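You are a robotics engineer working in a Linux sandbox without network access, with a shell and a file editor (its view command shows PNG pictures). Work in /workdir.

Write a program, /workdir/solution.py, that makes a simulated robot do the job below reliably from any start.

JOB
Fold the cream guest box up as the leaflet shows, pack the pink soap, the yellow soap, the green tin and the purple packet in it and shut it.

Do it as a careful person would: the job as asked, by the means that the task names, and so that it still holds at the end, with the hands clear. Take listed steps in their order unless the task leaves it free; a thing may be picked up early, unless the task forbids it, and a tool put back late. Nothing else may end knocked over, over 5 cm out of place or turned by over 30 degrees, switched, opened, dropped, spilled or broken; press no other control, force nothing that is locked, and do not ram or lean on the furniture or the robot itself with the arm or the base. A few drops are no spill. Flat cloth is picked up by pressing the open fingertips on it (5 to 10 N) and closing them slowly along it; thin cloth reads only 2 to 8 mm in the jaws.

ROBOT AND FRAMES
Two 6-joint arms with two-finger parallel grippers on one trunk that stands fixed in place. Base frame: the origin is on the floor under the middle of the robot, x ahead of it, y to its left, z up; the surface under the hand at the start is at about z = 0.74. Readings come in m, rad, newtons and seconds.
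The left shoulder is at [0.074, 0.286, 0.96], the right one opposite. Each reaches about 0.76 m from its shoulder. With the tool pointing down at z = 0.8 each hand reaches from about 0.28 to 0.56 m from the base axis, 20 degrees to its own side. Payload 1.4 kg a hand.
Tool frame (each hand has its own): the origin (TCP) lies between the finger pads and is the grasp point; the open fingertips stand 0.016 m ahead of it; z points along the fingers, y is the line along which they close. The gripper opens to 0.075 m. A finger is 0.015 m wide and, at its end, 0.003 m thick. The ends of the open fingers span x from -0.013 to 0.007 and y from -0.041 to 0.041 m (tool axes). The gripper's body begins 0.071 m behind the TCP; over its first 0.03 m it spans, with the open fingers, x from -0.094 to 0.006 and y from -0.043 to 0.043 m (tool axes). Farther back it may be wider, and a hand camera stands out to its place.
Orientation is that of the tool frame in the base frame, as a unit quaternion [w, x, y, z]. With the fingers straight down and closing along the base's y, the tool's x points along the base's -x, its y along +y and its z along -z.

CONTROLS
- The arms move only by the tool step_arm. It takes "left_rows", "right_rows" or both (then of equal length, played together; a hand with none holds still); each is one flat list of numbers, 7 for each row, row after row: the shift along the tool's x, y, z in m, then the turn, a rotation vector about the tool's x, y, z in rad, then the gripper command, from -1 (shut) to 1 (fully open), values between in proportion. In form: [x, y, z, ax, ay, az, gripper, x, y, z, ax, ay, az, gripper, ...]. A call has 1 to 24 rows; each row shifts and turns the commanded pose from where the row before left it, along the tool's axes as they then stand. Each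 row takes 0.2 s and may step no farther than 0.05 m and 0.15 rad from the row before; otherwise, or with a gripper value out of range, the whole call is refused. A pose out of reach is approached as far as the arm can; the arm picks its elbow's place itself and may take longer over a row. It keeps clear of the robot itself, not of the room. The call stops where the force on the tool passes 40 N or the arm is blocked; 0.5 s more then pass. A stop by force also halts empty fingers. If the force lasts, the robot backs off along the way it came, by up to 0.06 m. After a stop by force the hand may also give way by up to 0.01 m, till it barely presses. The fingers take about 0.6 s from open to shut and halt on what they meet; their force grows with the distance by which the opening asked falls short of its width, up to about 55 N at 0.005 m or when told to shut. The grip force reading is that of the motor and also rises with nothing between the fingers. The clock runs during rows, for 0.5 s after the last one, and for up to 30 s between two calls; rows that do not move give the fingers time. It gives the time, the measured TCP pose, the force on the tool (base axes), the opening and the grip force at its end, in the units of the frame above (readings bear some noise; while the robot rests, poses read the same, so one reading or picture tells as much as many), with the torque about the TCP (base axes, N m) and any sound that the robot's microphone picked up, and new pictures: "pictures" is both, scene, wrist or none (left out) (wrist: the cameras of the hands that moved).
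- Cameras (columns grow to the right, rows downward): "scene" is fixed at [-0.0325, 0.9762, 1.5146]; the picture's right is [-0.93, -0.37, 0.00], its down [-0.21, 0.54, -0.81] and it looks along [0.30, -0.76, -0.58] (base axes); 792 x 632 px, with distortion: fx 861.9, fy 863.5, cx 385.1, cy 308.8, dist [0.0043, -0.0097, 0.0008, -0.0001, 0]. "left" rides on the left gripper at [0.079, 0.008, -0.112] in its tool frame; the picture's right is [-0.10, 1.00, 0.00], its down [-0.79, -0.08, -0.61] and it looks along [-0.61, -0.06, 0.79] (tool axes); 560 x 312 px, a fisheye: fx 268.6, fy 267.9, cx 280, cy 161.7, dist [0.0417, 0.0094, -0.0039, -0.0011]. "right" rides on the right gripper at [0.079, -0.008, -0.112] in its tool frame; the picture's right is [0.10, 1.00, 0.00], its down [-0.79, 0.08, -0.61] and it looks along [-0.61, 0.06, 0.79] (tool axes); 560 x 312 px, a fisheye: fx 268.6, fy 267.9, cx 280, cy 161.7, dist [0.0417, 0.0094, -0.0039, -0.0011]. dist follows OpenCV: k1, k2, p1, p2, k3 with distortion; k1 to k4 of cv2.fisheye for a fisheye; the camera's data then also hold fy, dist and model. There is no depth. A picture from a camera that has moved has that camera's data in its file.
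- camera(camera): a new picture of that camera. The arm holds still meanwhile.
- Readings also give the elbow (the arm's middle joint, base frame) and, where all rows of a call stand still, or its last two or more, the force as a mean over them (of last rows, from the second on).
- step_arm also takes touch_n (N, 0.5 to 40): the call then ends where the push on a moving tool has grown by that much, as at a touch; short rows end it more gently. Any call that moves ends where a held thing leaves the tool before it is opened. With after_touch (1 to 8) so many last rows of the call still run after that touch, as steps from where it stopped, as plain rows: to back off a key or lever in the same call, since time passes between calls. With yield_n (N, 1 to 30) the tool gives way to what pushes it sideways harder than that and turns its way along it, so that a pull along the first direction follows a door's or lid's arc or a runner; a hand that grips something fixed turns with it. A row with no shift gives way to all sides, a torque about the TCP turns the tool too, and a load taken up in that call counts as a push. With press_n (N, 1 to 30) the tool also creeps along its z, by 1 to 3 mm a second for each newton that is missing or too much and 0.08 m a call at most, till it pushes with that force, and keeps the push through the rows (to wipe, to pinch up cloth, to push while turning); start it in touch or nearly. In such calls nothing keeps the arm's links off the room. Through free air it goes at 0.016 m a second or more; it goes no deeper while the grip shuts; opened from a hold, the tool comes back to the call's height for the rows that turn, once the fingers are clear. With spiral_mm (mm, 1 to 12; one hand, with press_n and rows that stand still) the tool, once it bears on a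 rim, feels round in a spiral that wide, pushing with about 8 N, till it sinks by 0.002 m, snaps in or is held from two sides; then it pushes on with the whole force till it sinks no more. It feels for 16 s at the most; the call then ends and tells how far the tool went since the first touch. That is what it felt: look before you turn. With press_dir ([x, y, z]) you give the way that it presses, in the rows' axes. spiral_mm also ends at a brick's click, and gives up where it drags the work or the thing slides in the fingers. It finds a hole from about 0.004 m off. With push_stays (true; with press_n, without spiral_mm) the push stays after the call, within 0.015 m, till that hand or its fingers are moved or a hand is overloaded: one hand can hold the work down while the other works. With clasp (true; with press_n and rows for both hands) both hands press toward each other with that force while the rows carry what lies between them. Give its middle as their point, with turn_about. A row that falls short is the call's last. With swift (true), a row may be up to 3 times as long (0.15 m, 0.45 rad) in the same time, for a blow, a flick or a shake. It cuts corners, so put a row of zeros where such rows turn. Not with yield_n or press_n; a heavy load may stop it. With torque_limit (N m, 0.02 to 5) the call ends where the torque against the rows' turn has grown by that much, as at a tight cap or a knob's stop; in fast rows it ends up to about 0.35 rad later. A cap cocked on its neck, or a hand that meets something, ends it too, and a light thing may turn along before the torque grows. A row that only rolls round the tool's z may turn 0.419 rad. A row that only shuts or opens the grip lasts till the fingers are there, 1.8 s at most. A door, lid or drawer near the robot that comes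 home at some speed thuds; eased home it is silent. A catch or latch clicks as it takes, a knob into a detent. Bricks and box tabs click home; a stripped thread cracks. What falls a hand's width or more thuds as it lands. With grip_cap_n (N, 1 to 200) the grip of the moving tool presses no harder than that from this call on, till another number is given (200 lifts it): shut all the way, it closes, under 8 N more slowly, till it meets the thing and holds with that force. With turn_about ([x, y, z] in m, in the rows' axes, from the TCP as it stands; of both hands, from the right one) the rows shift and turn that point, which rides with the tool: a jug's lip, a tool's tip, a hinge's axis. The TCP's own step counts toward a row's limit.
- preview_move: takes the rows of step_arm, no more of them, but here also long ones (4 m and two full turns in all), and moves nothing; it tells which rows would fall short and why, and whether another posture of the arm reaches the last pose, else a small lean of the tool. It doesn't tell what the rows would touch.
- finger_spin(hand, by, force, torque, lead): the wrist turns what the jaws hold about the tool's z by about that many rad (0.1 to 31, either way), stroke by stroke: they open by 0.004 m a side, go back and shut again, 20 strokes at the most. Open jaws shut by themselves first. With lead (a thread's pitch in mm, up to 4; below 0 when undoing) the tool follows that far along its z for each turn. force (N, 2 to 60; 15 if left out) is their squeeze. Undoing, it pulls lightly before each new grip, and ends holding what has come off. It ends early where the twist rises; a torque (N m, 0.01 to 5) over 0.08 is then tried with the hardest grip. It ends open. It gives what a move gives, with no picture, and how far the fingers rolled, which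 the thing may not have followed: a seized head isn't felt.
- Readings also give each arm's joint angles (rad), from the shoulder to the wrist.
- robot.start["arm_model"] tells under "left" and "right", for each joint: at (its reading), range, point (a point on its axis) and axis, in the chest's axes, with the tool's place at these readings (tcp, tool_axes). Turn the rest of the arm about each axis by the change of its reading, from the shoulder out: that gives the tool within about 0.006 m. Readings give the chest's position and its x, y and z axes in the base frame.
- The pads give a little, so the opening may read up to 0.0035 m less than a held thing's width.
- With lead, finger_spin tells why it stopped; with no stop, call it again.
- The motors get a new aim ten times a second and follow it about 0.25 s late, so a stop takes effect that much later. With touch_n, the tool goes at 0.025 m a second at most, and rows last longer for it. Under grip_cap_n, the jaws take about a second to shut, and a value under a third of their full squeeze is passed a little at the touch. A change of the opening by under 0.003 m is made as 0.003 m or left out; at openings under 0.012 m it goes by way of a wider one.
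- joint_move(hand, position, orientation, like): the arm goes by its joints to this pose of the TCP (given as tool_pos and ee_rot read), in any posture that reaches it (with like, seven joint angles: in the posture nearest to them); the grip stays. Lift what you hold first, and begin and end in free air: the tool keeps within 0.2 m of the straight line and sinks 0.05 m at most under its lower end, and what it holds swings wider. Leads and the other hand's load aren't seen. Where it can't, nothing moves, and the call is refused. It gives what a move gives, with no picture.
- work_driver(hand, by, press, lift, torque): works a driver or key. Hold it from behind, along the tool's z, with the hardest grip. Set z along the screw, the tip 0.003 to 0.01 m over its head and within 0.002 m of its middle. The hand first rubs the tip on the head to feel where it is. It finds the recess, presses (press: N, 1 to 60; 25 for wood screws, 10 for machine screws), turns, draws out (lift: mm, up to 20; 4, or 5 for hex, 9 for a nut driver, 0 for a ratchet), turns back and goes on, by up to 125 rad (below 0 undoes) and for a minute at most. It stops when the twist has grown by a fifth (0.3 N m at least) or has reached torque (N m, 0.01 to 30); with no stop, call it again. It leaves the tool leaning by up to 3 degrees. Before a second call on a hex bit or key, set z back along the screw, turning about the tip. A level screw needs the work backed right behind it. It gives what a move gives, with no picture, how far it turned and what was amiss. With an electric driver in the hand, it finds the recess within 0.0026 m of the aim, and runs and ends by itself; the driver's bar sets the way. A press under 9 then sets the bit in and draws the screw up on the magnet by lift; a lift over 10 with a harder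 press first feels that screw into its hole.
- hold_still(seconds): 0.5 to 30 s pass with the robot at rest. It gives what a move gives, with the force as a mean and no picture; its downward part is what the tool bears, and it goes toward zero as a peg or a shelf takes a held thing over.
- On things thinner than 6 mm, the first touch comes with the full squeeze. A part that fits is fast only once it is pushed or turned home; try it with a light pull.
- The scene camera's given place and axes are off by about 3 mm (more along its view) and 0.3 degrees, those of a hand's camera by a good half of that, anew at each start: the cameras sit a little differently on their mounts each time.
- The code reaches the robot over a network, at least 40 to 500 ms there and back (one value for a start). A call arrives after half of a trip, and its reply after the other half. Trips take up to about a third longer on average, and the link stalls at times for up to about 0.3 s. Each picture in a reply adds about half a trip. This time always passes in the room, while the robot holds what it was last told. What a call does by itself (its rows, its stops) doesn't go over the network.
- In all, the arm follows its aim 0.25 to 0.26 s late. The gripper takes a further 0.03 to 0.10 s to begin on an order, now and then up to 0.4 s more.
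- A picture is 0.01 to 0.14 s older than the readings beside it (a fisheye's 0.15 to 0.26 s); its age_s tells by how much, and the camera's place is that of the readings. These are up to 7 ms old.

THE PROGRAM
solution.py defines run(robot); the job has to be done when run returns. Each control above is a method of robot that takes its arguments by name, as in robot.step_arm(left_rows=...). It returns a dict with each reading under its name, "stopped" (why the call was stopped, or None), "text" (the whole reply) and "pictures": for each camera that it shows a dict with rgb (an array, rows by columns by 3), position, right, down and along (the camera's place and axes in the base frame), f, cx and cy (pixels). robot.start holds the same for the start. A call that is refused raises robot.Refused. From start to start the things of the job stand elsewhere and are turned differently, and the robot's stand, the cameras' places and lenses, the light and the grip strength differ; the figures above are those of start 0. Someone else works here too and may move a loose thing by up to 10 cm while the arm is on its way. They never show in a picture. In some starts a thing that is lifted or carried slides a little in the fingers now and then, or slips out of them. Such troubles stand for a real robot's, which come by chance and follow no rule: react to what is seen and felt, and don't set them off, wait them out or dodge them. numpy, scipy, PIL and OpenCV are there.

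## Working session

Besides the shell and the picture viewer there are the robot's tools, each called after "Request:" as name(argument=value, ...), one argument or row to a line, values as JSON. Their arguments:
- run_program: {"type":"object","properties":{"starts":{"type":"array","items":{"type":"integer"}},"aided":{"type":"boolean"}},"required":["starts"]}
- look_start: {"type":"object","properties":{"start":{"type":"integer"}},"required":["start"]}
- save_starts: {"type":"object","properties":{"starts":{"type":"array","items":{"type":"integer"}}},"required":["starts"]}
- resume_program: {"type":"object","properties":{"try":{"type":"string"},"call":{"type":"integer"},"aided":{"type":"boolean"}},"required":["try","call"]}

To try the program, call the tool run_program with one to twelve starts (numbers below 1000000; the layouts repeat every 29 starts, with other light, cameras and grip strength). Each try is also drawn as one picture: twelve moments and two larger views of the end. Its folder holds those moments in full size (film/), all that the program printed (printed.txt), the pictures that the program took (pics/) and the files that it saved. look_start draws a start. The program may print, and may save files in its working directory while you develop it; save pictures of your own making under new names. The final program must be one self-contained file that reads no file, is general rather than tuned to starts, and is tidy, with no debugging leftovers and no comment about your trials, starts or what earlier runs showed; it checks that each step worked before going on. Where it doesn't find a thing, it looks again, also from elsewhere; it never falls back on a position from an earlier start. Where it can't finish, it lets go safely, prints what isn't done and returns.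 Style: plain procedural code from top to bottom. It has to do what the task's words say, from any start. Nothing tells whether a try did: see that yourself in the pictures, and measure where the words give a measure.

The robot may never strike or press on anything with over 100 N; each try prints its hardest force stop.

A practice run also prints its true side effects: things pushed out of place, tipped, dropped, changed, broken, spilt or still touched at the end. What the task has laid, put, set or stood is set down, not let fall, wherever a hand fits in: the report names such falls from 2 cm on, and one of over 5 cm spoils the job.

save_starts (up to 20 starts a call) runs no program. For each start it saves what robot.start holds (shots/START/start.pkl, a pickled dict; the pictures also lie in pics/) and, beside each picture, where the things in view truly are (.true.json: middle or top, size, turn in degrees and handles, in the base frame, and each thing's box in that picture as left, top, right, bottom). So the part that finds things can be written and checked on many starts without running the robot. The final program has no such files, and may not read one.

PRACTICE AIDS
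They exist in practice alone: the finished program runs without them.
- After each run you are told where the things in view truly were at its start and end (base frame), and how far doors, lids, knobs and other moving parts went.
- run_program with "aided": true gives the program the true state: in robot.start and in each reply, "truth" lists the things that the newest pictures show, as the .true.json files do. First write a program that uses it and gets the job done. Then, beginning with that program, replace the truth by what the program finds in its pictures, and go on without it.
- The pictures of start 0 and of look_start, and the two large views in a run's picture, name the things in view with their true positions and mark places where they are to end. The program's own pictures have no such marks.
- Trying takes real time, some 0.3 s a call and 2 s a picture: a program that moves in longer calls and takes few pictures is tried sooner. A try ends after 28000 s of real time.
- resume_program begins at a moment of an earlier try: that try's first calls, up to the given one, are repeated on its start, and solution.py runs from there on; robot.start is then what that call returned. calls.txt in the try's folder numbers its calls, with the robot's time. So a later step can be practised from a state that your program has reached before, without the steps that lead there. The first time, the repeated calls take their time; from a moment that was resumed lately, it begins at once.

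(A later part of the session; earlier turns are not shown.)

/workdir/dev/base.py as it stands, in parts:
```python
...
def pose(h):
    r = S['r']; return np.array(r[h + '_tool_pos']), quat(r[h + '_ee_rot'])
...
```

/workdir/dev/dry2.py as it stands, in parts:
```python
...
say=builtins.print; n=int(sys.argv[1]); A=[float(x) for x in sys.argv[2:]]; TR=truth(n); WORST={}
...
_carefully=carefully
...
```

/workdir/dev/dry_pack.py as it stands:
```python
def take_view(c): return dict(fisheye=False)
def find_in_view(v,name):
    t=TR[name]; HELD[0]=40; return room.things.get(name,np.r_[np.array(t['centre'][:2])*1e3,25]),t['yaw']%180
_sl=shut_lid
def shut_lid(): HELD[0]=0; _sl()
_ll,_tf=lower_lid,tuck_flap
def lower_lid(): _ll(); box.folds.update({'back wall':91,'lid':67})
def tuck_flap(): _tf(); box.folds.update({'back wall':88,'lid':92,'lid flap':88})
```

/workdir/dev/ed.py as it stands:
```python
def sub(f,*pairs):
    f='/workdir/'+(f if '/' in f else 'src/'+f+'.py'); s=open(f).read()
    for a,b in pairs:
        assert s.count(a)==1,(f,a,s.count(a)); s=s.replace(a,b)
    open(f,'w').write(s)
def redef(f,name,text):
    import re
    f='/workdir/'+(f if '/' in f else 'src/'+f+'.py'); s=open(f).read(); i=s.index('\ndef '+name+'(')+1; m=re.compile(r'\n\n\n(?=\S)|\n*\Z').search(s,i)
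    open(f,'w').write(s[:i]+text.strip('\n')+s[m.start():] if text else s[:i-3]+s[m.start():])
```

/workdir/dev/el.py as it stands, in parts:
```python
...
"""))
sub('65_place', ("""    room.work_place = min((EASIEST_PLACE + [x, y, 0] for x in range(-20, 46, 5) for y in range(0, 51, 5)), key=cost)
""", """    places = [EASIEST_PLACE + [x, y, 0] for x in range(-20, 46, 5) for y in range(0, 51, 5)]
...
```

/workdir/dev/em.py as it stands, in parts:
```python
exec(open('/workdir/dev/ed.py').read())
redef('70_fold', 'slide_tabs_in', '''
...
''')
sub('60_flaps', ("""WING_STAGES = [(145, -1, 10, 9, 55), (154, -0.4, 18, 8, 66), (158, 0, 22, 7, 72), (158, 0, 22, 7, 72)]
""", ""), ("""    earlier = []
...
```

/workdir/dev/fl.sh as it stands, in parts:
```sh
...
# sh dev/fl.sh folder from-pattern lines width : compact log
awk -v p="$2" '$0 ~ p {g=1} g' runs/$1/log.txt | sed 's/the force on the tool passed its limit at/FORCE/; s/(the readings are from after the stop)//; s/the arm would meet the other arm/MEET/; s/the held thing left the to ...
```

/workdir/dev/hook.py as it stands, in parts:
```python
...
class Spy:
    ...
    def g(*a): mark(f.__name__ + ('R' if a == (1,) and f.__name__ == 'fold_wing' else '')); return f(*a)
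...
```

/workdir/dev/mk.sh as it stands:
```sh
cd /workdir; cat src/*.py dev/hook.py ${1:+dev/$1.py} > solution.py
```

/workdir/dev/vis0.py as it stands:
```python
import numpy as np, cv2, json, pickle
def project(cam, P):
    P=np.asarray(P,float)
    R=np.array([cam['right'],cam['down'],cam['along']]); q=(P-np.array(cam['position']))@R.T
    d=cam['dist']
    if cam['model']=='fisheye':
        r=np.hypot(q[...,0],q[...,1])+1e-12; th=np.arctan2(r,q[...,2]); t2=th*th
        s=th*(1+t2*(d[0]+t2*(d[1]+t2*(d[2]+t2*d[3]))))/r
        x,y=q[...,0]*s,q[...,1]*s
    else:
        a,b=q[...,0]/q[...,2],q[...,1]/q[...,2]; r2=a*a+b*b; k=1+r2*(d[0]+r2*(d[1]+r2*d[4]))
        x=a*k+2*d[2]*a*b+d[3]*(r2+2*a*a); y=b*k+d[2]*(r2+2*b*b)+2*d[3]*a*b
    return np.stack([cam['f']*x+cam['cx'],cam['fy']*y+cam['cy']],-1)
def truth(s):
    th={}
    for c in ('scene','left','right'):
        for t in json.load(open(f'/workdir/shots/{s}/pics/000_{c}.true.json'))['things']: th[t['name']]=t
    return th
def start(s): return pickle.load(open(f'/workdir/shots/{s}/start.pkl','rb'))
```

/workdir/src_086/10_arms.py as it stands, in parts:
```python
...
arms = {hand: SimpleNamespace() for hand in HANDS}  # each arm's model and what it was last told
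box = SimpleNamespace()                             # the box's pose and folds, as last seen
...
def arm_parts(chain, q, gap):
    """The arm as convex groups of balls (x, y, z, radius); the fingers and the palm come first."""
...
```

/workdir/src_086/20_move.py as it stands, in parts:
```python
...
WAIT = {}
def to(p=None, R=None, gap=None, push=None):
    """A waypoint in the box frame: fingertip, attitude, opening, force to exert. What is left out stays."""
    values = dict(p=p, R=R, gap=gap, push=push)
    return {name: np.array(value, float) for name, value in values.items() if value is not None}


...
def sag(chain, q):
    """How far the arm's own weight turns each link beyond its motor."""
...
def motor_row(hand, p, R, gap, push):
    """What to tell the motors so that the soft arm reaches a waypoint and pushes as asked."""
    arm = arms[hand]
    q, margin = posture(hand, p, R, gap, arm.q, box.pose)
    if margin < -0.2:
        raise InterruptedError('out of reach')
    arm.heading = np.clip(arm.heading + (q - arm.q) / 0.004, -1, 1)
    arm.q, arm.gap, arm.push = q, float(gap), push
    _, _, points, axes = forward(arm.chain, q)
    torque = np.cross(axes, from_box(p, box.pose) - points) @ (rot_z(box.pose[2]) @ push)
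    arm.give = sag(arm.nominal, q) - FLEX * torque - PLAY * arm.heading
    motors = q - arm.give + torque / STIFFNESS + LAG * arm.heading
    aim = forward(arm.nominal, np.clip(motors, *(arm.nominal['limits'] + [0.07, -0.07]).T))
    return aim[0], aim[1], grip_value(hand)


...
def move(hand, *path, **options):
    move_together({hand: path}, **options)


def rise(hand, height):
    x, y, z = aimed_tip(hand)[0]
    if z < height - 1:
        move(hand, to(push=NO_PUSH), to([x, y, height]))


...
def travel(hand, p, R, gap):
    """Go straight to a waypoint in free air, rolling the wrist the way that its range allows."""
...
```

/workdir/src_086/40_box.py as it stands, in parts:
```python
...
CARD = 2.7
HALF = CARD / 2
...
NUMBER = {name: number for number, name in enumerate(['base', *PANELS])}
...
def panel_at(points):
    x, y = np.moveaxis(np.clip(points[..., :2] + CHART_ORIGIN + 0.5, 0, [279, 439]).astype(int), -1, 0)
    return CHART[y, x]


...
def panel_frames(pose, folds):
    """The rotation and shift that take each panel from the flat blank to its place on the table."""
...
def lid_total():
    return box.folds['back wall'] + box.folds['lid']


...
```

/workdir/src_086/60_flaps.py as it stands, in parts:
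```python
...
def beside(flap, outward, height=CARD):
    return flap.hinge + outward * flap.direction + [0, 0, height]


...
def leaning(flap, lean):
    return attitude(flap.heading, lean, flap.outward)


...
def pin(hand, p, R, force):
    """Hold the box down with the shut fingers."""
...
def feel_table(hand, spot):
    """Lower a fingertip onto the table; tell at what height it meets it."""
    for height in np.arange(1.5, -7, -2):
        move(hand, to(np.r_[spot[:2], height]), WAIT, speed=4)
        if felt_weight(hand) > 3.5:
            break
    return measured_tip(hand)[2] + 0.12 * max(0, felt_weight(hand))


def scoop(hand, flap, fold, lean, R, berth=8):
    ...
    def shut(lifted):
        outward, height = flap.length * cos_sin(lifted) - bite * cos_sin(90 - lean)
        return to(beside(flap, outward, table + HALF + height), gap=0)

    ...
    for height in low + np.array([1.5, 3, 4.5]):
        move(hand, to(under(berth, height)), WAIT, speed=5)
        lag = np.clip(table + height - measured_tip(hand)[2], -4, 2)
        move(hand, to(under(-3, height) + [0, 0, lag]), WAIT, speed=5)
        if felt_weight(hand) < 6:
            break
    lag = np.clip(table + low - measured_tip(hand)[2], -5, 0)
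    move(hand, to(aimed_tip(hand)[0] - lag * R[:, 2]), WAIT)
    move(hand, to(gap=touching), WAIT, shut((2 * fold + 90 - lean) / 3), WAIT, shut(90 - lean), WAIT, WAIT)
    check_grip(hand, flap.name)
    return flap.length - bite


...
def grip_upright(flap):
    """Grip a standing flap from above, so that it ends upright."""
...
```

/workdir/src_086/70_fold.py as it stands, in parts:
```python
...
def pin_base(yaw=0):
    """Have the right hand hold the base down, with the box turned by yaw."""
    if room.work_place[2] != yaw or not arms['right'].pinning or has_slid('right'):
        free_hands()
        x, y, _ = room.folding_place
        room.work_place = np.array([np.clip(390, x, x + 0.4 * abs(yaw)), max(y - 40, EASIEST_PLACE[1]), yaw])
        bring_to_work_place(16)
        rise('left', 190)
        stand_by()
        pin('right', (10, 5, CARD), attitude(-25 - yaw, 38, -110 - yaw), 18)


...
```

View /workdir/v/a.jpg

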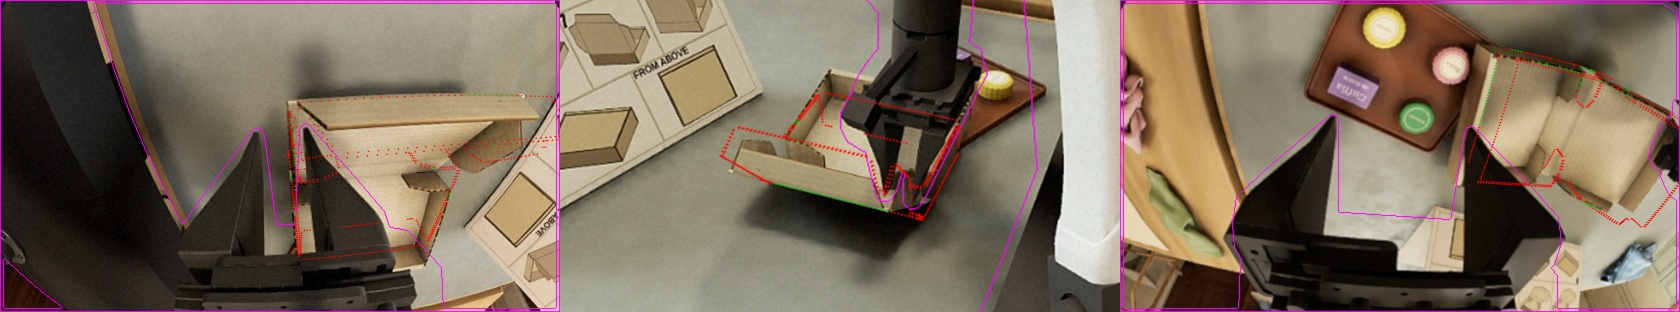

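```bash
cd /workdir && cat dev/dry2.py; grep -h -A3 " \. drag " runs/081_start1[78]*/log.txt | grep -E "drag r" | cut -c1-90 | head -16; for f in runs/07[5-8]*/log.txt runs/08[01]*/log.txt; do grep -B5 "turn_up was stopped: stopped" $f | grep -v PRINT | sed 's/the force on the tool passed its limit//; s/(the readings.*//' | cut -c1-90; done | head -42
```

```text
"""dry run of solution.py without physics: python3 dev/dry2.py start [edge far workx worky]"""
import sys,os; sys.path.insert(0,'/workdir/dev')
from vis0 import start,truth
import builtins
exec(compile(open('/workdir/solution.py').read(),'solution.py','exec'))
say=builtins.print; n=int(sys.argv[1]); A=[float(x) for x in sys.argv[2:]]; TR=truth(n); WORST={}
def log(*a):
    if a[0] in('ERR','PRINT','PLAN','END'): say(round(job.reading['time_s']),*a)
class Fake:
    def __init__(s):
        s.start=start(n); s.r=dict(s.start,text='',stopped=None); s.c=None
    def step_arm(s,**kw):
        rows={h:np.reshape(kw[h+'_rows'],(-1,7)) for h in HANDS if h+'_rows' in kw}; k=len(list(rows.values())[0])
        if s.c is None: s.c={h:read_pose(h) for h in HANDS}; s.q={h:np.array(s.r[h+'_joint angles'])[JOINTS] for h in HANDS}; s.g={h:75 for h in HANDS}
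        f=sys._getframe(1); names=[]
        while f: names.append(f.f_code.co_name); f=f.f_back
        names=[x for x in names if x not in('call','play_rows','move_together','move','carefully','g')]; tag='<'.join(names[:3])
        for i in range(k):
            jm=9
            for h in rows:
                r=rows[h][i]; p,R=s.c[h]; s.c[h]=(p+R@r[:3]*1e3,R@rotation(r[3:6])); s.q[h],m=inverse(arms[h].nominal,*s.c[h],s.q[h]); s.g[h]=(r[6]+1)*37.5
                if m<jm: jm=m; lim=arms[h].nominal['limits']; jn=h[0]+str(np.minimum(s.q[h]-lim[:,0],lim[:,1]-s.q[h]).argmin()+1)
            if i%2 and i<k-1: continue
            a,b=[np.vstack(arm_parts(arms[h].nominal,s.q[h],s.g[h])) for h in HANDS]
            ap=(np.linalg.norm(a[:,None,:3]-b[None,:,:3],axis=2)-a[:,None,3]-b[None,:,3]).min()
            cl=99
            if lid_total()>40 and lid_total()<70 and names[0] in('travel','rise','travel_over','grip_upright'):
                tu,sh=panel_frames(box.pose,box.folds); m=np.array([hangs_on(n,['lid']) for n in NUMBER])[SAMPLES.panel]; P=(np.einsum('nij,nj->ni',tu[SAMPLES.panel],SAMPLES.point)+sh[SAMPLES.panel])[m]
                ab=np.vstack([arm_parts(arms[h].chain,s.q[h]+sag(arms[h].nominal,s.q[h]),s.g[h])[k] for h in rows for k in range(9)]); cl=(np.linalg.norm(ab[:,None,:3]-P,axis=2)-ab[:,None,3]).min()
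            for key,v,lo in (('apart',ap,25),('lid',cl,20),('shelf',min(shelf_clearance((a if h=='left' else b)[:-2]) for h in rows),12),('joint '+jn,np.degrees(jm),3.5)):
                if v<lo: WORST[tag,key]=min(WORST.get((tag,key),99),round(v))
        for h in HANDS:
            p,R=forward(arms[h].nominal,arms[h].q-arms[h].give)[:2]; s.r[h+'_tool_pos']=(p+TABLE)/1e3; s.r[h+'_ee_rot']=np.roll(Rotation.from_matrix(R).as_quat(),1); s.r[h+'_joint angles']=np.insert(arms[h].q,2,0); s.r[h+'_gripper_width']=max(s.g[h],HELD[0] if h=='right' else 2)/1e3
        s.r['time_s']+=k*.2+.8; return dict(s.r)
    def hold_still(s,seconds): s.r['time_s']+=seconds; return dict(s.r)
    def camera(s,camera): return s.start
HELD=[2]
def find_blank(): b=TR['cream guest box']; box.pose=np.r_[np.array(b['centre'][:2])*1e3,b['yaw']]
def take_view(c): return {}
def match_blank(v): return dict(p=0,R=0)
def refine_box(*a): return 0,0,100,90
def fit_arm(h,s): D['n'+h]=len(s); return 0
def survey_table():
    room.near_edge,fs=A[:2] if A else (200,620); room.far_side=np.where(CELL_Y>30,fs+.14*np.maximum(CELL_Y-110,0),796); room.clearance=np.full(CELLS.shape[:2],99.); say('cal',D['nleft'],D['nright'])
    for h in HANDS: step_aside(h)
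if len(A)>2:
    def choose_work_place(): room.work_place=room.folding_place=np.array([A[2],A[3],A[4] if len(A)>4 else 0])
def look(h,*loose,**k): D['n']+=1
def mark(n): pass
_carefully=carefully
def carefully(h,step,*a):
    r=_carefully(h,step,*a); k=step.__name__
    if k in('pinch_up','turn_up','overbend'): box.folds[a[0].name]=dict(pinch_up=16,turn_up=55,overbend=87)[k]
    if k=='twist_ear': box.folds[ear_name(*a[:2])]=85
    if k=='raise_front': box.folds.update(zip(LOCKED_FRONT,(35,36,5)))
    if k=='lock_front': box.folds.update(zip(LOCKED_FRONT,(50,45,60)) if box.folds['front wall']<45 else LOCKED_FRONT)
    if k=='lock_front' and box.folds['front wall']>80: job.clicks=1
    if k=='lift_lid': box.folds['back wall']=21
    if k=='raise_back_wall': box.folds.update({'back wall':46,'lid':9,'lid flap':5})
    if k=='twist_wing': box.folds[SIDE[a[0]]+' lid wing']=.55*a[2]
    if k=='bend_lid_flap': box.folds['lid flap']=55
    if k=='lower_lid': box.folds.update({'back wall':88,'lid':67})
    if k=='tuck_flap': box.folds.update({'back wall':88,'lid':92,'lid flap':88})
    return r
_free_lean=free_lean; LE=[]
def free_lean(flap,p,w,pose):
    r=_free_lean(flap,p,w,pose)
    if pose is box.pose and r!=w: LE.append(f'{SHORT[flap.name]}:{r}/{w}')
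    return r
if os.path.exists('/workdir/dev/dry_pack.py'): exec(open('/workdir/dev/dry_pack.py').read())
os.chdir('/tmp'); run(Fake()); say('cal',D.get('nleft'),D.get('nright'),'looks',D['n'],*LE)
for k,v in WORST.items(): say('  ',*k,v)
1130 . drag r:19.4,-57.0,12.2 F1,4,8 g0.0/36 box12,-52,-4 
1132 . drag r:16.3,10.0,12.2 F-1,-1,7 g0.0/37 box10,11,-6 
1428 . drag r:18.1,-51.9,10.5 F3,6,6 g0.0/38 box12,-47,-5 
1434 . drag r:14.4,8.9,9.8 F-2,-0,6 g0.0/38 box11,9,-8 
1244 . drag r:17.7,-59.5,7.4 F-0,3,9 g0.0/39 box13,-60,-6 
1249 . drag r:13.4,10.3,6.5 F-2,1,7 g0.0/39 box10,4,-9 
1045 . drag r:18.0,-57.0,11.3 F0,4,8 g0.0/36 box11,-51,-3 
1047 . drag r:14.5,12.6,12.2 F-2,-0,7 g0.0/37 box8,13,-4 
1159 . drag r:18.0,-63.9,6.3 F0,2,9 g0.0/44 box13,-60,-7 
1163 . drag r:13.1,8.2,5.2 F-3,0,10 g0.0/44 box8,6,-9 
1249 . drag r:17.0,-57.6,10.5 F0,4,9 g0.0/43 box10,-53,-4 LID=4
1252 . drag r:13.8,9.1,11.4 F1,1,7 g0.0/44 box8,10,-6 
1276 . scoop l:-121.7,178.7,8.2 F-1,-1,2 g32.6/0  
1277 . scoop l:-122.2,175.4,0.5 F-1,0,0 g32.6/0  
1278 . scoop l:-113.6,176.0,1.1 F-3,-0,2 g32.6/0  lw=104
1280 . scoop l:-113.6,175.9,1.2 F-2,-0,-0 g32.6/0  
1280    !! s ['stopped in row 4 (left hand):  at 40 N 
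647 . pinch_up l:-76.9,179.5,2.2 F1,-1,23 g31.0/0 box1,-3,1 lw=15
650 . pinch_up l:-77.1,178.2,30.8 F-0,-0,-1 g43.9/0 box1,-3,1 
652 LOOK29 378,144,-1 e-0.3,-1.7,1.3 252/0.73/18  lbe=93(88) lw=18(15)
656 . scoop l:-122.3,176.4,7.6 F-1,1,1 g28.1/0  
656    !! s ['stopped in row 3 (left hand):  at 40 N 
897 . overbend l:-62.7,178.2,7.5 F-0,-1,3 g22.0/1 box4,0,-0 lw=157
910 . overbend l:-94.1,178.0,60.0 F1,0,-2 g25.0/0 box4,0,-0 lw=91
912 LOOK37 366,146,0 e1.8,-0.8,-0.2 263/0.70/6  WT=88(83) IW=91(96) lw=27(91)
917 LOOK38 366,146,0 e2.3,-0.5,-0.1 274/0.74/18  WT=88(83) IW=91(96) lw=27(91)
921    !! s ['stopped in row 2 (left hand):  at 45 N 
927 . let_go l:-98.4,175.3,80.1 F1,-0,-2 g53.8/0 box3,-0,-0 
929 LOOK39 367,146,0 e2.3,-0.6,-0.4 236/0.63/16  WT=88(83) IW=91(96) lw=40(91)
933 LOOK40 365,146,0 e3.6,-1.1,-0.1 246/0.66/4  WT=88(83) IW=91(96) lw=29(91)
937 LOOK41 365,146,0 e4.2,-0.9,-0.1 257/0.69/15  WT=88(83) IW=91(96) lw=30(91)
942    !! s ['stopped in row 2 (left hand):  at 42 N 
1190 . feel_tabl l:-1.9,262.8,3.6 F-0,3,4 g26.9/0  
1191 . scoop l:-4.5,261.3,5.5 F-2,-1,1 g26.9/0  
1193 . scoop l:-1.0,251.3,5.4 F1,1,-1 g26.9/0  
1194 . scoop l:-0.6,250.9,5.0 F1,1,-0 g26.9/0  
1194    !! s ['stopped in row 3 (left hand):  at 40 N 
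918 . feel_tabl l:-1.0,263.0,2.8 F-1,1,4 g26.7/0 box-4,0,0 
920 . scoop l:-1.8,261.5,6.8 F1,0,-1 g27.0/0 box-4,0,0 
921 . scoop l:0.8,254.2,6.0 F1,1,-0 g27.0/0 box-4,0,0 
922 . scoop l:0.7,253.2,3.9 F1,1,-1 g27.0/0 box-4,0,0 
922    !! s ['stopped in row 3 (left hand):  at 40 N 
175 . pinch_up l:-81.3,-1.8,5.2 F0,-0,26 g41.8/11  LS=19
178 . pinch_up l:-81.4,-1.3,29.2 F-1,1,-1 g51.7/0  
181 LOOK5 429,191,-18 e-0.1,0.4,0.2 343/0.96/36  LS=16(18)
187 . scoop l:-131.4,-0.6,10.2 F-1,-0,2 g27.9/0  
187    !! s ['stopped in row 4 (left hand):  at 40 N 
```

```bash
cd /workdir && export OMP_NUM_THREADS=1 OPENBLAS_NUM_THREADS=1 && cat >> dev/dry_pack.py <<'E'
if os.environ.get('TURN'):
    _dbn = draw_box_nearer
    def draw_box_nearer(): _dbn(); box.pose = box.pose + eval(os.environ['TURN'])
E
echo "before:"; TURN='[0,-10,-14]' python3 dev/dry2.py 1003 2>&1 | tail -4
python3 - <<'E'
exec(open('dev/ed.py').read())
sub('65_place',("""        raise InterruptedError('out of reach')
    grip_upright(flap)
""","""        raise InterruptedError('out of reach')
    if lid_total() > 4:     # come in over the raised lid
        rise('left', 185)
        travel('left', beside(flap, 0, 185), leaning(flap, 0), 26)
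    grip_upright(flap)
"""))
sub('70_fold',("pin('right', (10, 5, CARD),","pin('right', (10 if yaw else -3, 5, CARD),"))
sub('60_flaps',("move(hand, to(np.r_[spot[:2], height]), WAIT, speed=4)","move(hand, to(np.r_[spot[:2], height]), WAIT, speed=1.2)"),
("""    move(hand, to(gap=touching), WAIT, shut((2 * fold + 90 - lean) / 3), WAIT, shut(90 - lean), WAIT, WAIT)
""","""    closing = [point for gap in np.linspace(arms[hand].gap, touching, 4)[1:] for point in (to(gap=gap), WAIT)]
    move(hand, *closing, shut((2 * fold + 90 - lean) / 3), WAIT, shut(90 - lean), WAIT, WAIT)
"""))
E
sh dev/mk.sh; echo after:; TURN='[0,-10,-14]' python3 dev/dry2.py 1003 2>&1 | tail -5;  TURN='[60,40,10]' python3 dev/dry2.py 1003 280 620 400 190 2>&1 | tail -8; TURN='[-30,-60,0]' python3 dev/dry2.py 1003 150 560 350 145 2>&1 | tail -8
```

```text
before:
cal 10 10 looks 50 RS:20.25/36 RS:8.75/10 LS:11.25/36 LS:9.375/10
   rise<unpin<free_hands lid 16
   travel<grip_upright<slide_by_side lid 1
   together<tuck_flap<tuck_flap apart 15
after:
39 PLAN 329,206,-15 -> 329,206,-15 right side -90 work 370,145,0
1291 PRINT the box is folded, packed and shut
cal 10 10 looks 50 RS:20.25/36 RS:8.75/10 LS:11.25/36 LS:9.375/10
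   rise<unpin<free_hands lid 16
   together<tuck_flap<tuck_flap apart 15
cal 4 4
39 PLAN 329,206,-15 -> 420,190,-15 left side -90 work 400,190,0
57 PLAN 420,190,-15 -> 420,190,-15 left side -90 work 400,190,0
1324 PRINT the box is folded, packed and shut
cal 8 9 looks 52 LS:31.5/36 RS:6.75/36 RS:6.25/10
   rise<unpin<free_hands lid 16
   together<tuck_flap<tuck_flap apart 13
cal 4 4
39 PLAN 329,206,-15 -> 329,206,-15 right side -90 work 350,145,0
1291 PRINT the box is folded, packed and shut
cal 10 10 looks 50 RS:20.25/36 LS:0/36 LS:0/10
   rise<unpin<free_hands lid 17
   together<tuck_flap<tuck_flap apart 15
```

```bash
cd /workdir && export OMP_NUM_THREADS=1 OPENBLAS_NUM_THREADS=1 && cat dev/dry_pack.py && python3 - <<'E'
s=open('dev/dry2.py').read()
i=s.index("            cl=99"); j=s.index("            for key,v,lo")
s=s[:i]+'''            cl=99; hit=''
            if names[0] in('travel','rise') and box.pose.any():
                tu,sh=panel_frames(box.pose,box.folds); P=np.einsum('nij,nj->ni',tu[GP],GRID)+sh[GP]
                ab=np.vstack([arm_parts(arms[h].chain,s.q[h]+sag(arms[h].nominal,s.q[h]),s.g[h])[k] for h in rows for k in range(7)]); ab=ab[ab[:,2]-ab[:,3]<200]
                if len(ab):
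                    dd=(np.linalg.norm(ab[:,None,:3]-P,axis=2)-ab[:,None,3]).min(0); cl=dd.min(); hit=list(rows)[0][0]+' '+list(NUMBER)[GP[dd.argmin()]]
'''+s[j:].replace("('lid',cl,20)","('hit '+hit,cl,5)").replace("('apart',ap,25)","('apart',ap,10)")
s=s.replace("names[:3]","[x for x in names if x not in('travel_over','look_from')][:4]")
s=s.replace("class Fake:","GRID=np.array([(x,y,HALF) for x in np.arange(-126,127,7) for y in np.arange(-154,260,7)]); GP=panel_at(GRID); GRID=GRID[GP>0]; GP=GP[GP>0]\nclass Fake:")
s=s.replace("r=_carefully(h,step,*a); k=step.__name__","r=_carefully(h,step,*a); k=step.__name__*r")
s=s.replace("os.chdir('/tmp');",'''rng=np.random.default_rng(int(os.environ.get('SEED',0))); BUDGET=[0]
_attempt=attempt
def attempt(stage,*a): BUDGET[0]=2; return _attempt(stage,*a)
_mt=move_together
def move_together(paths,**k):
    f=sys._getframe(1); names=[]
    while f: names.append(f.f_code.co_name); f=f.f_back
    _mt(paths,**k)
    if BUDGET[0] and not {'travel','rise','let_go','clear_hands'}&set(names) and rng.random()<.05: BUDGET[0]-=1; raise InterruptedError('injected')
def look(h,*loose):
    if BUDGET[0] and rng.random()<.15: BUDGET[0]-=1; raise RuntimeError('injected')
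def log(*a):
    if a[0]=='ERR' or a[0]=='PRINT' and 'injected' not in a[1]: say('  ',*a)
os.chdir('/tmp');''')
open('dev/dry3.py','w').write(s)
E
rm -f /tmp/d3_*; time (seq 1 12 | xargs -P2 -I{} sh -c 'SEED={} timeout 250 python3 dev/dry3.py $((1000+{})) > /tmp/d3_{}.txt 2>&1'); cat /tmp/d3_*.txt | grep "^  " | awk '{v=$NF; $NF=""; n[$0]++; if(!($0 in m)||v<m[$0])m[$0]=v} END{for(k in n) print n[k], k, m[k]}' | sort -k2
```

```text
def take_view(c): return dict(fisheye=False)
def find_in_view(v,name):
    t=TR[name]; HELD[0]=40; return room.things.get(name,np.r_[np.array(t['centre'][:2])*1e3,25]),t['yaw']%180
_sl=shut_lid
def shut_lid(): HELD[0]=0; _sl()
_ll,_tf=lower_lid,tuck_flap
def lower_lid(): _ll(); box.folds.update({'back wall':91,'lid':67})
def tuck_flap(): _tf(); box.folds.update({'back wall':88,'lid':92,'lid flap':88})
if os.environ.get('TURN'):
    _dbn = draw_box_nearer
    def draw_box_nearer(): _dbn(); box.pose = box.pose + eval(os.environ['TURN'])
1 PRINT lock_front was stopped: the inner wall did not go  down
10 PRINT not done: packing it, shutting it  ('p')
2 PRINT pack was stopped: the box has been  moved
2 PRINT the box is folded, packed and  shut
8 rise<unpin<clear_hands<attempt hit r front wall  -11
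12 rise<unpin<clear_hands<attempt hit r inner wall  -9
9 rise<unpin<drag<draw_box_nearer hit r front wall  -8
9 rise<unpin<drag<draw_box_nearer hit r inner wall  -3
11 rise<unpin<free_hands<fold_front hit r inner wall  1
12 rise<unpin<free_hands<hold_down hit r inner wall  1
12 rise<unpin<free_hands<pin_base hit r front wall  -11
12 rise<unpin<free_hands<pin_base hit r inner wall  -9
1 travel<scoop<turn_up<stand_up shelf  10
real	2m44.413s
user	4m58.831s
sys	0m17.243s
```

```bash
cd /workdir && diff -r src_086 src; cat src/*.py > solution.py && python3 dev/lint.py; wc solution.py; ls runs | tail -3
```

```text
diff -r src_086/60_flaps.py src/60_flaps.py
113c113
<         move(hand, to(np.r_[spot[:2], height]), WAIT, speed=4)
---
>         move(hand, to(np.r_[spot[:2], height]), WAIT, speed=1.2)
145c145,146
<     move(hand, to(gap=touching), WAIT, shut((2 * fold + 90 - lean) / 3), WAIT, shut(90 - lean), WAIT, WAIT)
---
>     closing = [point for gap in np.linspace(arms[hand].gap, touching, 4)[1:] for point in (to(gap=gap), WAIT)]
>     move(hand, *closing, shut((2 * fold + 90 - lean) / 3), WAIT, shut(90 - lean), WAIT, WAIT)
diff -r src_086/65_place.py src/65_place.py
132a133,135
>     if lid_total() > 4:     # come in over the raised lid
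>         rise('left', 185)
>         travel('left', beside(flap, 0, 185), leaning(flap, 0), 26)
diff -r src_086/70_fold.py src/70_fold.py
266c266
<         pin('right', (10, 5, CARD), attitude(-25 - yaw, 38, -110 - yaw), 18)
---
>         pin('right', (10 if yaw else -3, 5, CARD), attitude(-25 - yaw, 38, -110 - yaw), 18)
lines 2340 long []
unused set()
suspect []
  2340  13141 105729 solution.py
086_start240
086_start241
087_start232
```

```bash
cd /workdir && cp -r src src_088 && cp solution.py dev/cand_088.py; grep -n "hook\|log.txt" solution.py | head
```

```text
(no output)
```

Request:
run_program(
  starts=[242,243,244,245,246,247,248,249,250,251,252,253],
)

```text
start 242: the program ran to its end; ended at 1343 s after 720 calls; force stops 0; side effects: none; picture: runs/088_start242/film.png
truly, at the start (base frame, m): cream guest box middle [0.47, 0.163, 0.741], turned -173.0 degrees; pink soap middle [0.329, -0.213, 0.756], turned -16.0 degrees; cream guest box inside top [0.47, 0.161, 0.743], turned -173.0 degrees; yellow soap middle [0.409, -0.237, 0.756], turned -16.0 degrees; green tin middle [0.35, -0.14, 0.755], turned -16.0 degrees; purple packet middle [0.43, -0.164, 0.756], turned -16.0 degrees; cream guest box right back ear middle [0.375, 0.065, 0.741], turned to 0.0 degrees (shut 90.0, open 0.0); cream guest box right side middle [0.364, 0.15, 0.741], turned to 0.0 degrees (shut 90.0, open 0.0); cream guest box right lid wing middle [0.395, -0.018, 0.741], turned to 0.0 degrees (shut 90.0, open 0.0); cream guest box right front ear middle [0.354, 0.237, 0.741], turned to -0.0 degrees (shut 90.0, open 0.0); cream guest box back wall middle [0.48, 0.077, 0.741], turned to -0.0 degrees (shut 90.0, open 0.0); cherry wood tray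 middle [0.38, -0.189, 0.746], turned -16.0 degrees; cream guest box lid middle [0.49, -0.003, 0.741], turned to 0.0 degrees (shut 90.0, open 0.0); cream guest box front wall middle [0.459, 0.248, 0.741], turned to -0.0 degrees (shut 90.0, open 0.0); cream guest box wall top middle [0.456, 0.271, 0.741], turned to -0.0 degrees (shut 90.0, open 0.0); cream guest box inner wall middle [0.454, 0.293, 0.741], turned to 0.0 degrees (shut 90.0, open 0.0)
truly, at the end (base frame, m): cream guest box middle [0.366, 0.065, 0.741], turned -2.0 degrees; cream guest box inside top [0.366, 0.067, 0.743], turned -2.0 degrees; cherry wood tray middle [0.38, -0.189, 0.746], turned -16.0 degrees; cream guest box wall top middle [0.364, 0.002, 0.78], turned to 94.9 degrees (shut 90.0, open 0.0); cream guest box left front ear middle [0.302, 0.004, 0.761], turned to 89.5 degrees (shut 90.0, open 0.0); cream guest box front wall middle [0.364, -0.002, 0.761], turned to 89.3 degrees (shut 90.0, open 0.0); cream guest box inner wall middle [0.365, 0.006, 0.761], turned to 84.1 degrees (shut 90.0, open 0.0); cream guest box back wall middle [0.368, 0.133, 0.761], turned to 87.0 degrees (shut 90.0, open 0.0); cream guest box left side middle [0.28, 0.068, 0.761], turned to 90.0 degrees (shut 90.0, open 0.0); cream guest box lid middle [0.366, 0.072, 0.777], turned to 96.1 degrees (shut 90.0, open 0.0); cream guest box left lid wing middle [0.285, 0.073, 0.763], turned to 91.6 degrees (shut 90.0, open 0.0); cream guest box right side middle [0.453, 0.063, 0.761], turned to 89.7 degrees (shut 90.0, open 0.0); muddy handkerchief middle [0.097, -0.582, 0.761], its own corners [[0.217, -0.502, 0.761], [0.024, -0.462, 0.761], [-0.017, -0.657, 0.761], [0.176, -0.697, 0.761]], 100% lying open; damp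 guest towel middle [0.452, -0.622, 0.775], its own corners [[0.543, -0.591, 0.763], [0.444, -0.536, 0.763], [0.294, -0.714, 0.763], [0.549, -0.728, 0.764]], 49% lying open
truly, parts that move: cream guest box right back ear turns from 90 (shut) to 0 (open) degrees: 0 at the start, -19.5 to 146.8 on the way, 90.1 at the end; cream guest box right side turns from 90 (shut) to 0 (open) degrees: 0 at the start, 0 to 144.6 on the way, 89.7 at the end; cream guest box right lid wing turns from 90 (shut) to 0 (open) degrees: 0 at the start, 0 to 153.7 on the way, 92 at the end; cream guest box right front ear turns from 90 (shut) to 0 (open) degrees: -0 at the start, -19.1 to 146.8 on the way, 89.5 at the end; cream guest box back wall turns from 90 (shut) to 0 (open) degrees: -0 at the start, -0.4 to 90.7 on the way, 87 at the end; cream guest box lid turns from 90 (shut) to 0 (open) degrees: 0 at the start, 0 to 96.1 on the way, 96.1 at the end; cream guest box front wall turns from 90 (shut) to 0 (open) degrees: -0 at the start, -2 to 90.9 on the way, 89.3 at the end; cream guest box wall top turns from 90 (shut) to 0 (open) degrees: -0 at the start, -0.1 to 98.7 on the way, 94.9 at the end
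the box is folded, packed and shut

start 243: the program ran to its end; ended at 1620 s after 796 calls; force stops 1, the hardest at 40 N; side effects: none; picture: runs/088_start243/film.png
truly, at the start (base frame, m): cream guest box middle [0.55, 0.217, 0.741], turned 44.0 degrees; pink soap middle [0.386, -0.159, 0.756], turned -6.0 degrees; cream guest box inside top [0.549, 0.219, 0.743], turned 44.0 degrees; yellow soap middle [0.47, -0.167, 0.756], turned -6.0 degrees; green tin middle [0.394, -0.083, 0.755], turned -6.0 degrees; purple packet middle [0.477, -0.091, 0.756], turned -6.0 degrees; cherry wood tray middle [0.432, -0.125, 0.746], turned -6.0 degrees; cream guest box left back ear middle [0.415, 0.206, 0.741], turned to 0.0 degrees (shut 90.0, open 0.0); cream guest box left lid wing middle [0.363, 0.273, 0.741], turned to 0.0 degrees (shut 90.0, open 0.0); cream guest box left side middle [0.474, 0.144, 0.741], turned to 0.0 degrees (shut 90.0, open 0.0); cream guest box left front ear middle [0.534, 0.081, 0.741], turned to -0.0 degrees (shut 90.0, open 0.0); cream guest box back wall middle [0.491, 0.28, 0.741], turned to -0.0 degrees (shut 90.0, open 0.0); cream guest box lid middle [0.435, 0.338, 0.741], turned to 0.0 degrees (shut 90.0, open 0.0); cream guest box lid flap middle [0.382, 0.394, 0.741], turned to 0.0 degrees (shut 90.0, open 0.0); cream guest box front wall middle [0.61, 0.155, 0.741], turned to -0.0 degrees (shut 90.0, open 0.0); cream guest box wall top middle [0.626, 0.138, 0.741], turned to -0.0 degrees (shut 90.0, open 0.0)
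truly, at the end (base frame, m): cream guest box middle [0.39, 0.089, 0.741], turned -5.0 degrees; cream guest box inside top [0.39, 0.09, 0.743], turned -5.0 degrees; cherry wood tray middle [0.432, -0.125, 0.746], turned -6.0 degrees; cream guest box wall top middle [0.384, 0.025, 0.78], turned to 94.9 degrees (shut 90.0, open 0.0); cream guest box back wall middle [0.396, 0.156, 0.761], turned to 87.0 degrees (shut 90.0, open 0.0); cream guest box left front ear middle [0.322, 0.031, 0.761], turned to 89.5 degrees (shut 90.0, open 0.0); cream guest box front wall middle [0.384, 0.022, 0.761], turned to 89.3 degrees (shut 90.0, open 0.0); cream guest box inner wall middle [0.384, 0.029, 0.761], turned to 84.0 degrees (shut 90.0, open 0.0); cream guest box left lid wing middle [0.309, 0.101, 0.763], turned to 92.0 degrees (shut 90.0, open 0.0); cream guest box left side middle [0.304, 0.096, 0.761], turned to 90.0 degrees (shut 90.0, open 0.0); cream guest box lid middle [0.39, 0.096, 0.777], turned to 96.1 degrees (shut 90.0, open 0.0); muddy handkerchief middle [0.147, -0.582, 0.761], its own corners [[0.267, -0.502, 0.761], [0.074, -0.462, 0.761], [0.033, -0.657, 0.761], [0.226, -0.697, 0.761]], 100% lying open; cream guest box right side middle [0.476, 0.081, 0.761], turned to 89.7 degrees (shut 90.0, open 0.0); damp guest towel middle [0.502, -0.622, 0.775], its own corners [[0.593, -0.591, 0.763], [0.494, -0.536, 0.763], [0.344, -0.714, 0.763], [0.599, -0.728, 0.764]], 49% lying open
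truly, parts that move: cream guest box left back ear turns from 90 (shut) to 0 (open) degrees: 0 at the start, -12.5 to 146.2 on the way, 89.3 at the end; cream guest box left lid wing turns from 90 (shut) to 0 (open) degrees: 0 at the start, 0 to 155.3 on the way, 92 at the end; cream guest box left side turns from 90 (shut) to 0 (open) degrees: 0 at the start, 0 to 142 on the way, 90 at the end; cream guest box left front ear turns from 90 (shut) to 0 (open) degrees: -0 at the start, -12.2 to 146.9 on the way, 89.5 at the end; cream guest box back wall turns from 90 (shut) to 0 (open) degrees: -0 at the start, -0.3 to 90.7 on the way, 87 at the end; cream guest box lid turns from 90 (shut) to 0 (open) degrees: 0 at the start, -1.2 to 96.1 on the way, 96.1 at the end; cream guest box lid flap turns from 90 (shut) to 0 (open) degrees: 0 at the start, -19.5 to 100.9 on the way, 83.2 at the end; cream guest box front wall turns from 90 (shut) to 0 (open) degrees: -0 at the start, -1.8 to 90.4 on the way, 89.3 at the end
turn_up was stopped: the right side is not between the fingers
draw_box_nearer is begun again: stopped in row 2 (right hand): the force on the tool passed its limit at 40 N (the readings are from after the stop)
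the box is folded, packed and shut

start 244: the program ran to its end; ended at 1410 s after 775 calls; force stops 0; side effects: none; picture: runs/088_start244/film.png
truly, at the start (base frame, m): cream guest box middle [0.382, 0.158, 0.741], turned 165.0 degrees; pink soap middle [0.391, -0.279, 0.756], turned 34.0 degrees; cream guest box inside top [0.382, 0.157, 0.743], turned 165.0 degrees; yellow soap middle [0.461, -0.232, 0.756], turned 34.0 degrees; green tin middle [0.349, -0.216, 0.755], turned 34.0 degrees; purple packet middle [0.419, -0.169, 0.756], turned 34.0 degrees; cream guest box back wall middle [0.36, 0.075, 0.741], turned to -0.0 degrees (shut 90.0, open 0.0); cream guest box right back ear middle [0.258, 0.102, 0.741], turned to 0.0 degrees (shut 90.0, open 0.0); cream guest box lid middle [0.34, -0.004, 0.741], turned to 0.0 degrees (shut 90.0, open 0.0); cream guest box right lid wing middle [0.246, 0.018, 0.741], turned to 0.0 degrees (shut 90.0, open 0.0); cream guest box right side middle [0.279, 0.185, 0.741], turned to 0.0 degrees (shut 90.0, open 0.0); cream guest box left back ear middle [0.463, 0.049, 0.741], turned to 0.0 degrees (shut 90.0, open 0.0); cream guest box left lid wing middle [0.432, -0.03, 0.741], turned to 0.0 degrees (shut 90.0, open 0.0); cream guest box lid flap middle [0.32, -0.078, 0.741], turned to 0.0 degrees (shut 90.0, open 0.0); cream guest box left side middle [0.485, 0.131, 0.741], turned to 0.0 degrees (shut 90.0, open 0.0); cream guest box front wall middle [0.404, 0.242, 0.741], turned to -0.0 degrees (shut 90.0, open 0.0)
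truly, at the end (base frame, m): cream guest box middle [0.372, 0.065, 0.741], turned -8.0 degrees; cream guest box inside top [0.372, 0.067, 0.743], turned -8.0 degrees; cherry wood tray middle [0.405, -0.224, 0.746], turned 34.0 degrees; cream guest box wall top middle [0.362, 0.002, 0.78], turned to 95.0 degrees (shut 90.0, open 0.0); cream guest box left back ear middle [0.317, 0.137, 0.761], turned to 89.3 degrees (shut 90.0, open 0.0); cream guest box front wall middle [0.362, -0.001, 0.761], turned to 89.3 degrees (shut 90.0, open 0.0); cream guest box left front ear middle [0.301, 0.012, 0.761], turned to 89.5 degrees (shut 90.0, open 0.0); cream guest box inner wall middle [0.363, 0.006, 0.761], turned to 84.0 degrees (shut 90.0, open 0.0); cream guest box back wall middle [0.381, 0.132, 0.761], turned to 87.0 degrees (shut 90.0, open 0.0); cream guest box left lid wing middle [0.292, 0.082, 0.763], turned to 91.9 degrees (shut 90.0, open 0.0); cream guest box left side middle [0.286, 0.078, 0.761], turned to 89.8 degrees (shut 90.0, open 0.0); cream guest box lid middle [0.373, 0.072, 0.777], turned to 96.1 degrees (shut 90.0, open 0.0); cream guest box right side middle [0.457, 0.052, 0.761], turned to 90.0 degrees (shut 90.0, open 0.0); damp guest towel middle [0.402, -0.672, 0.775], its own corners [[0.493, -0.641, 0.763], [0.394, -0.586, 0.763], [0.244, -0.764, 0.763], [0.499, -0.778, 0.764]], 49% lying open
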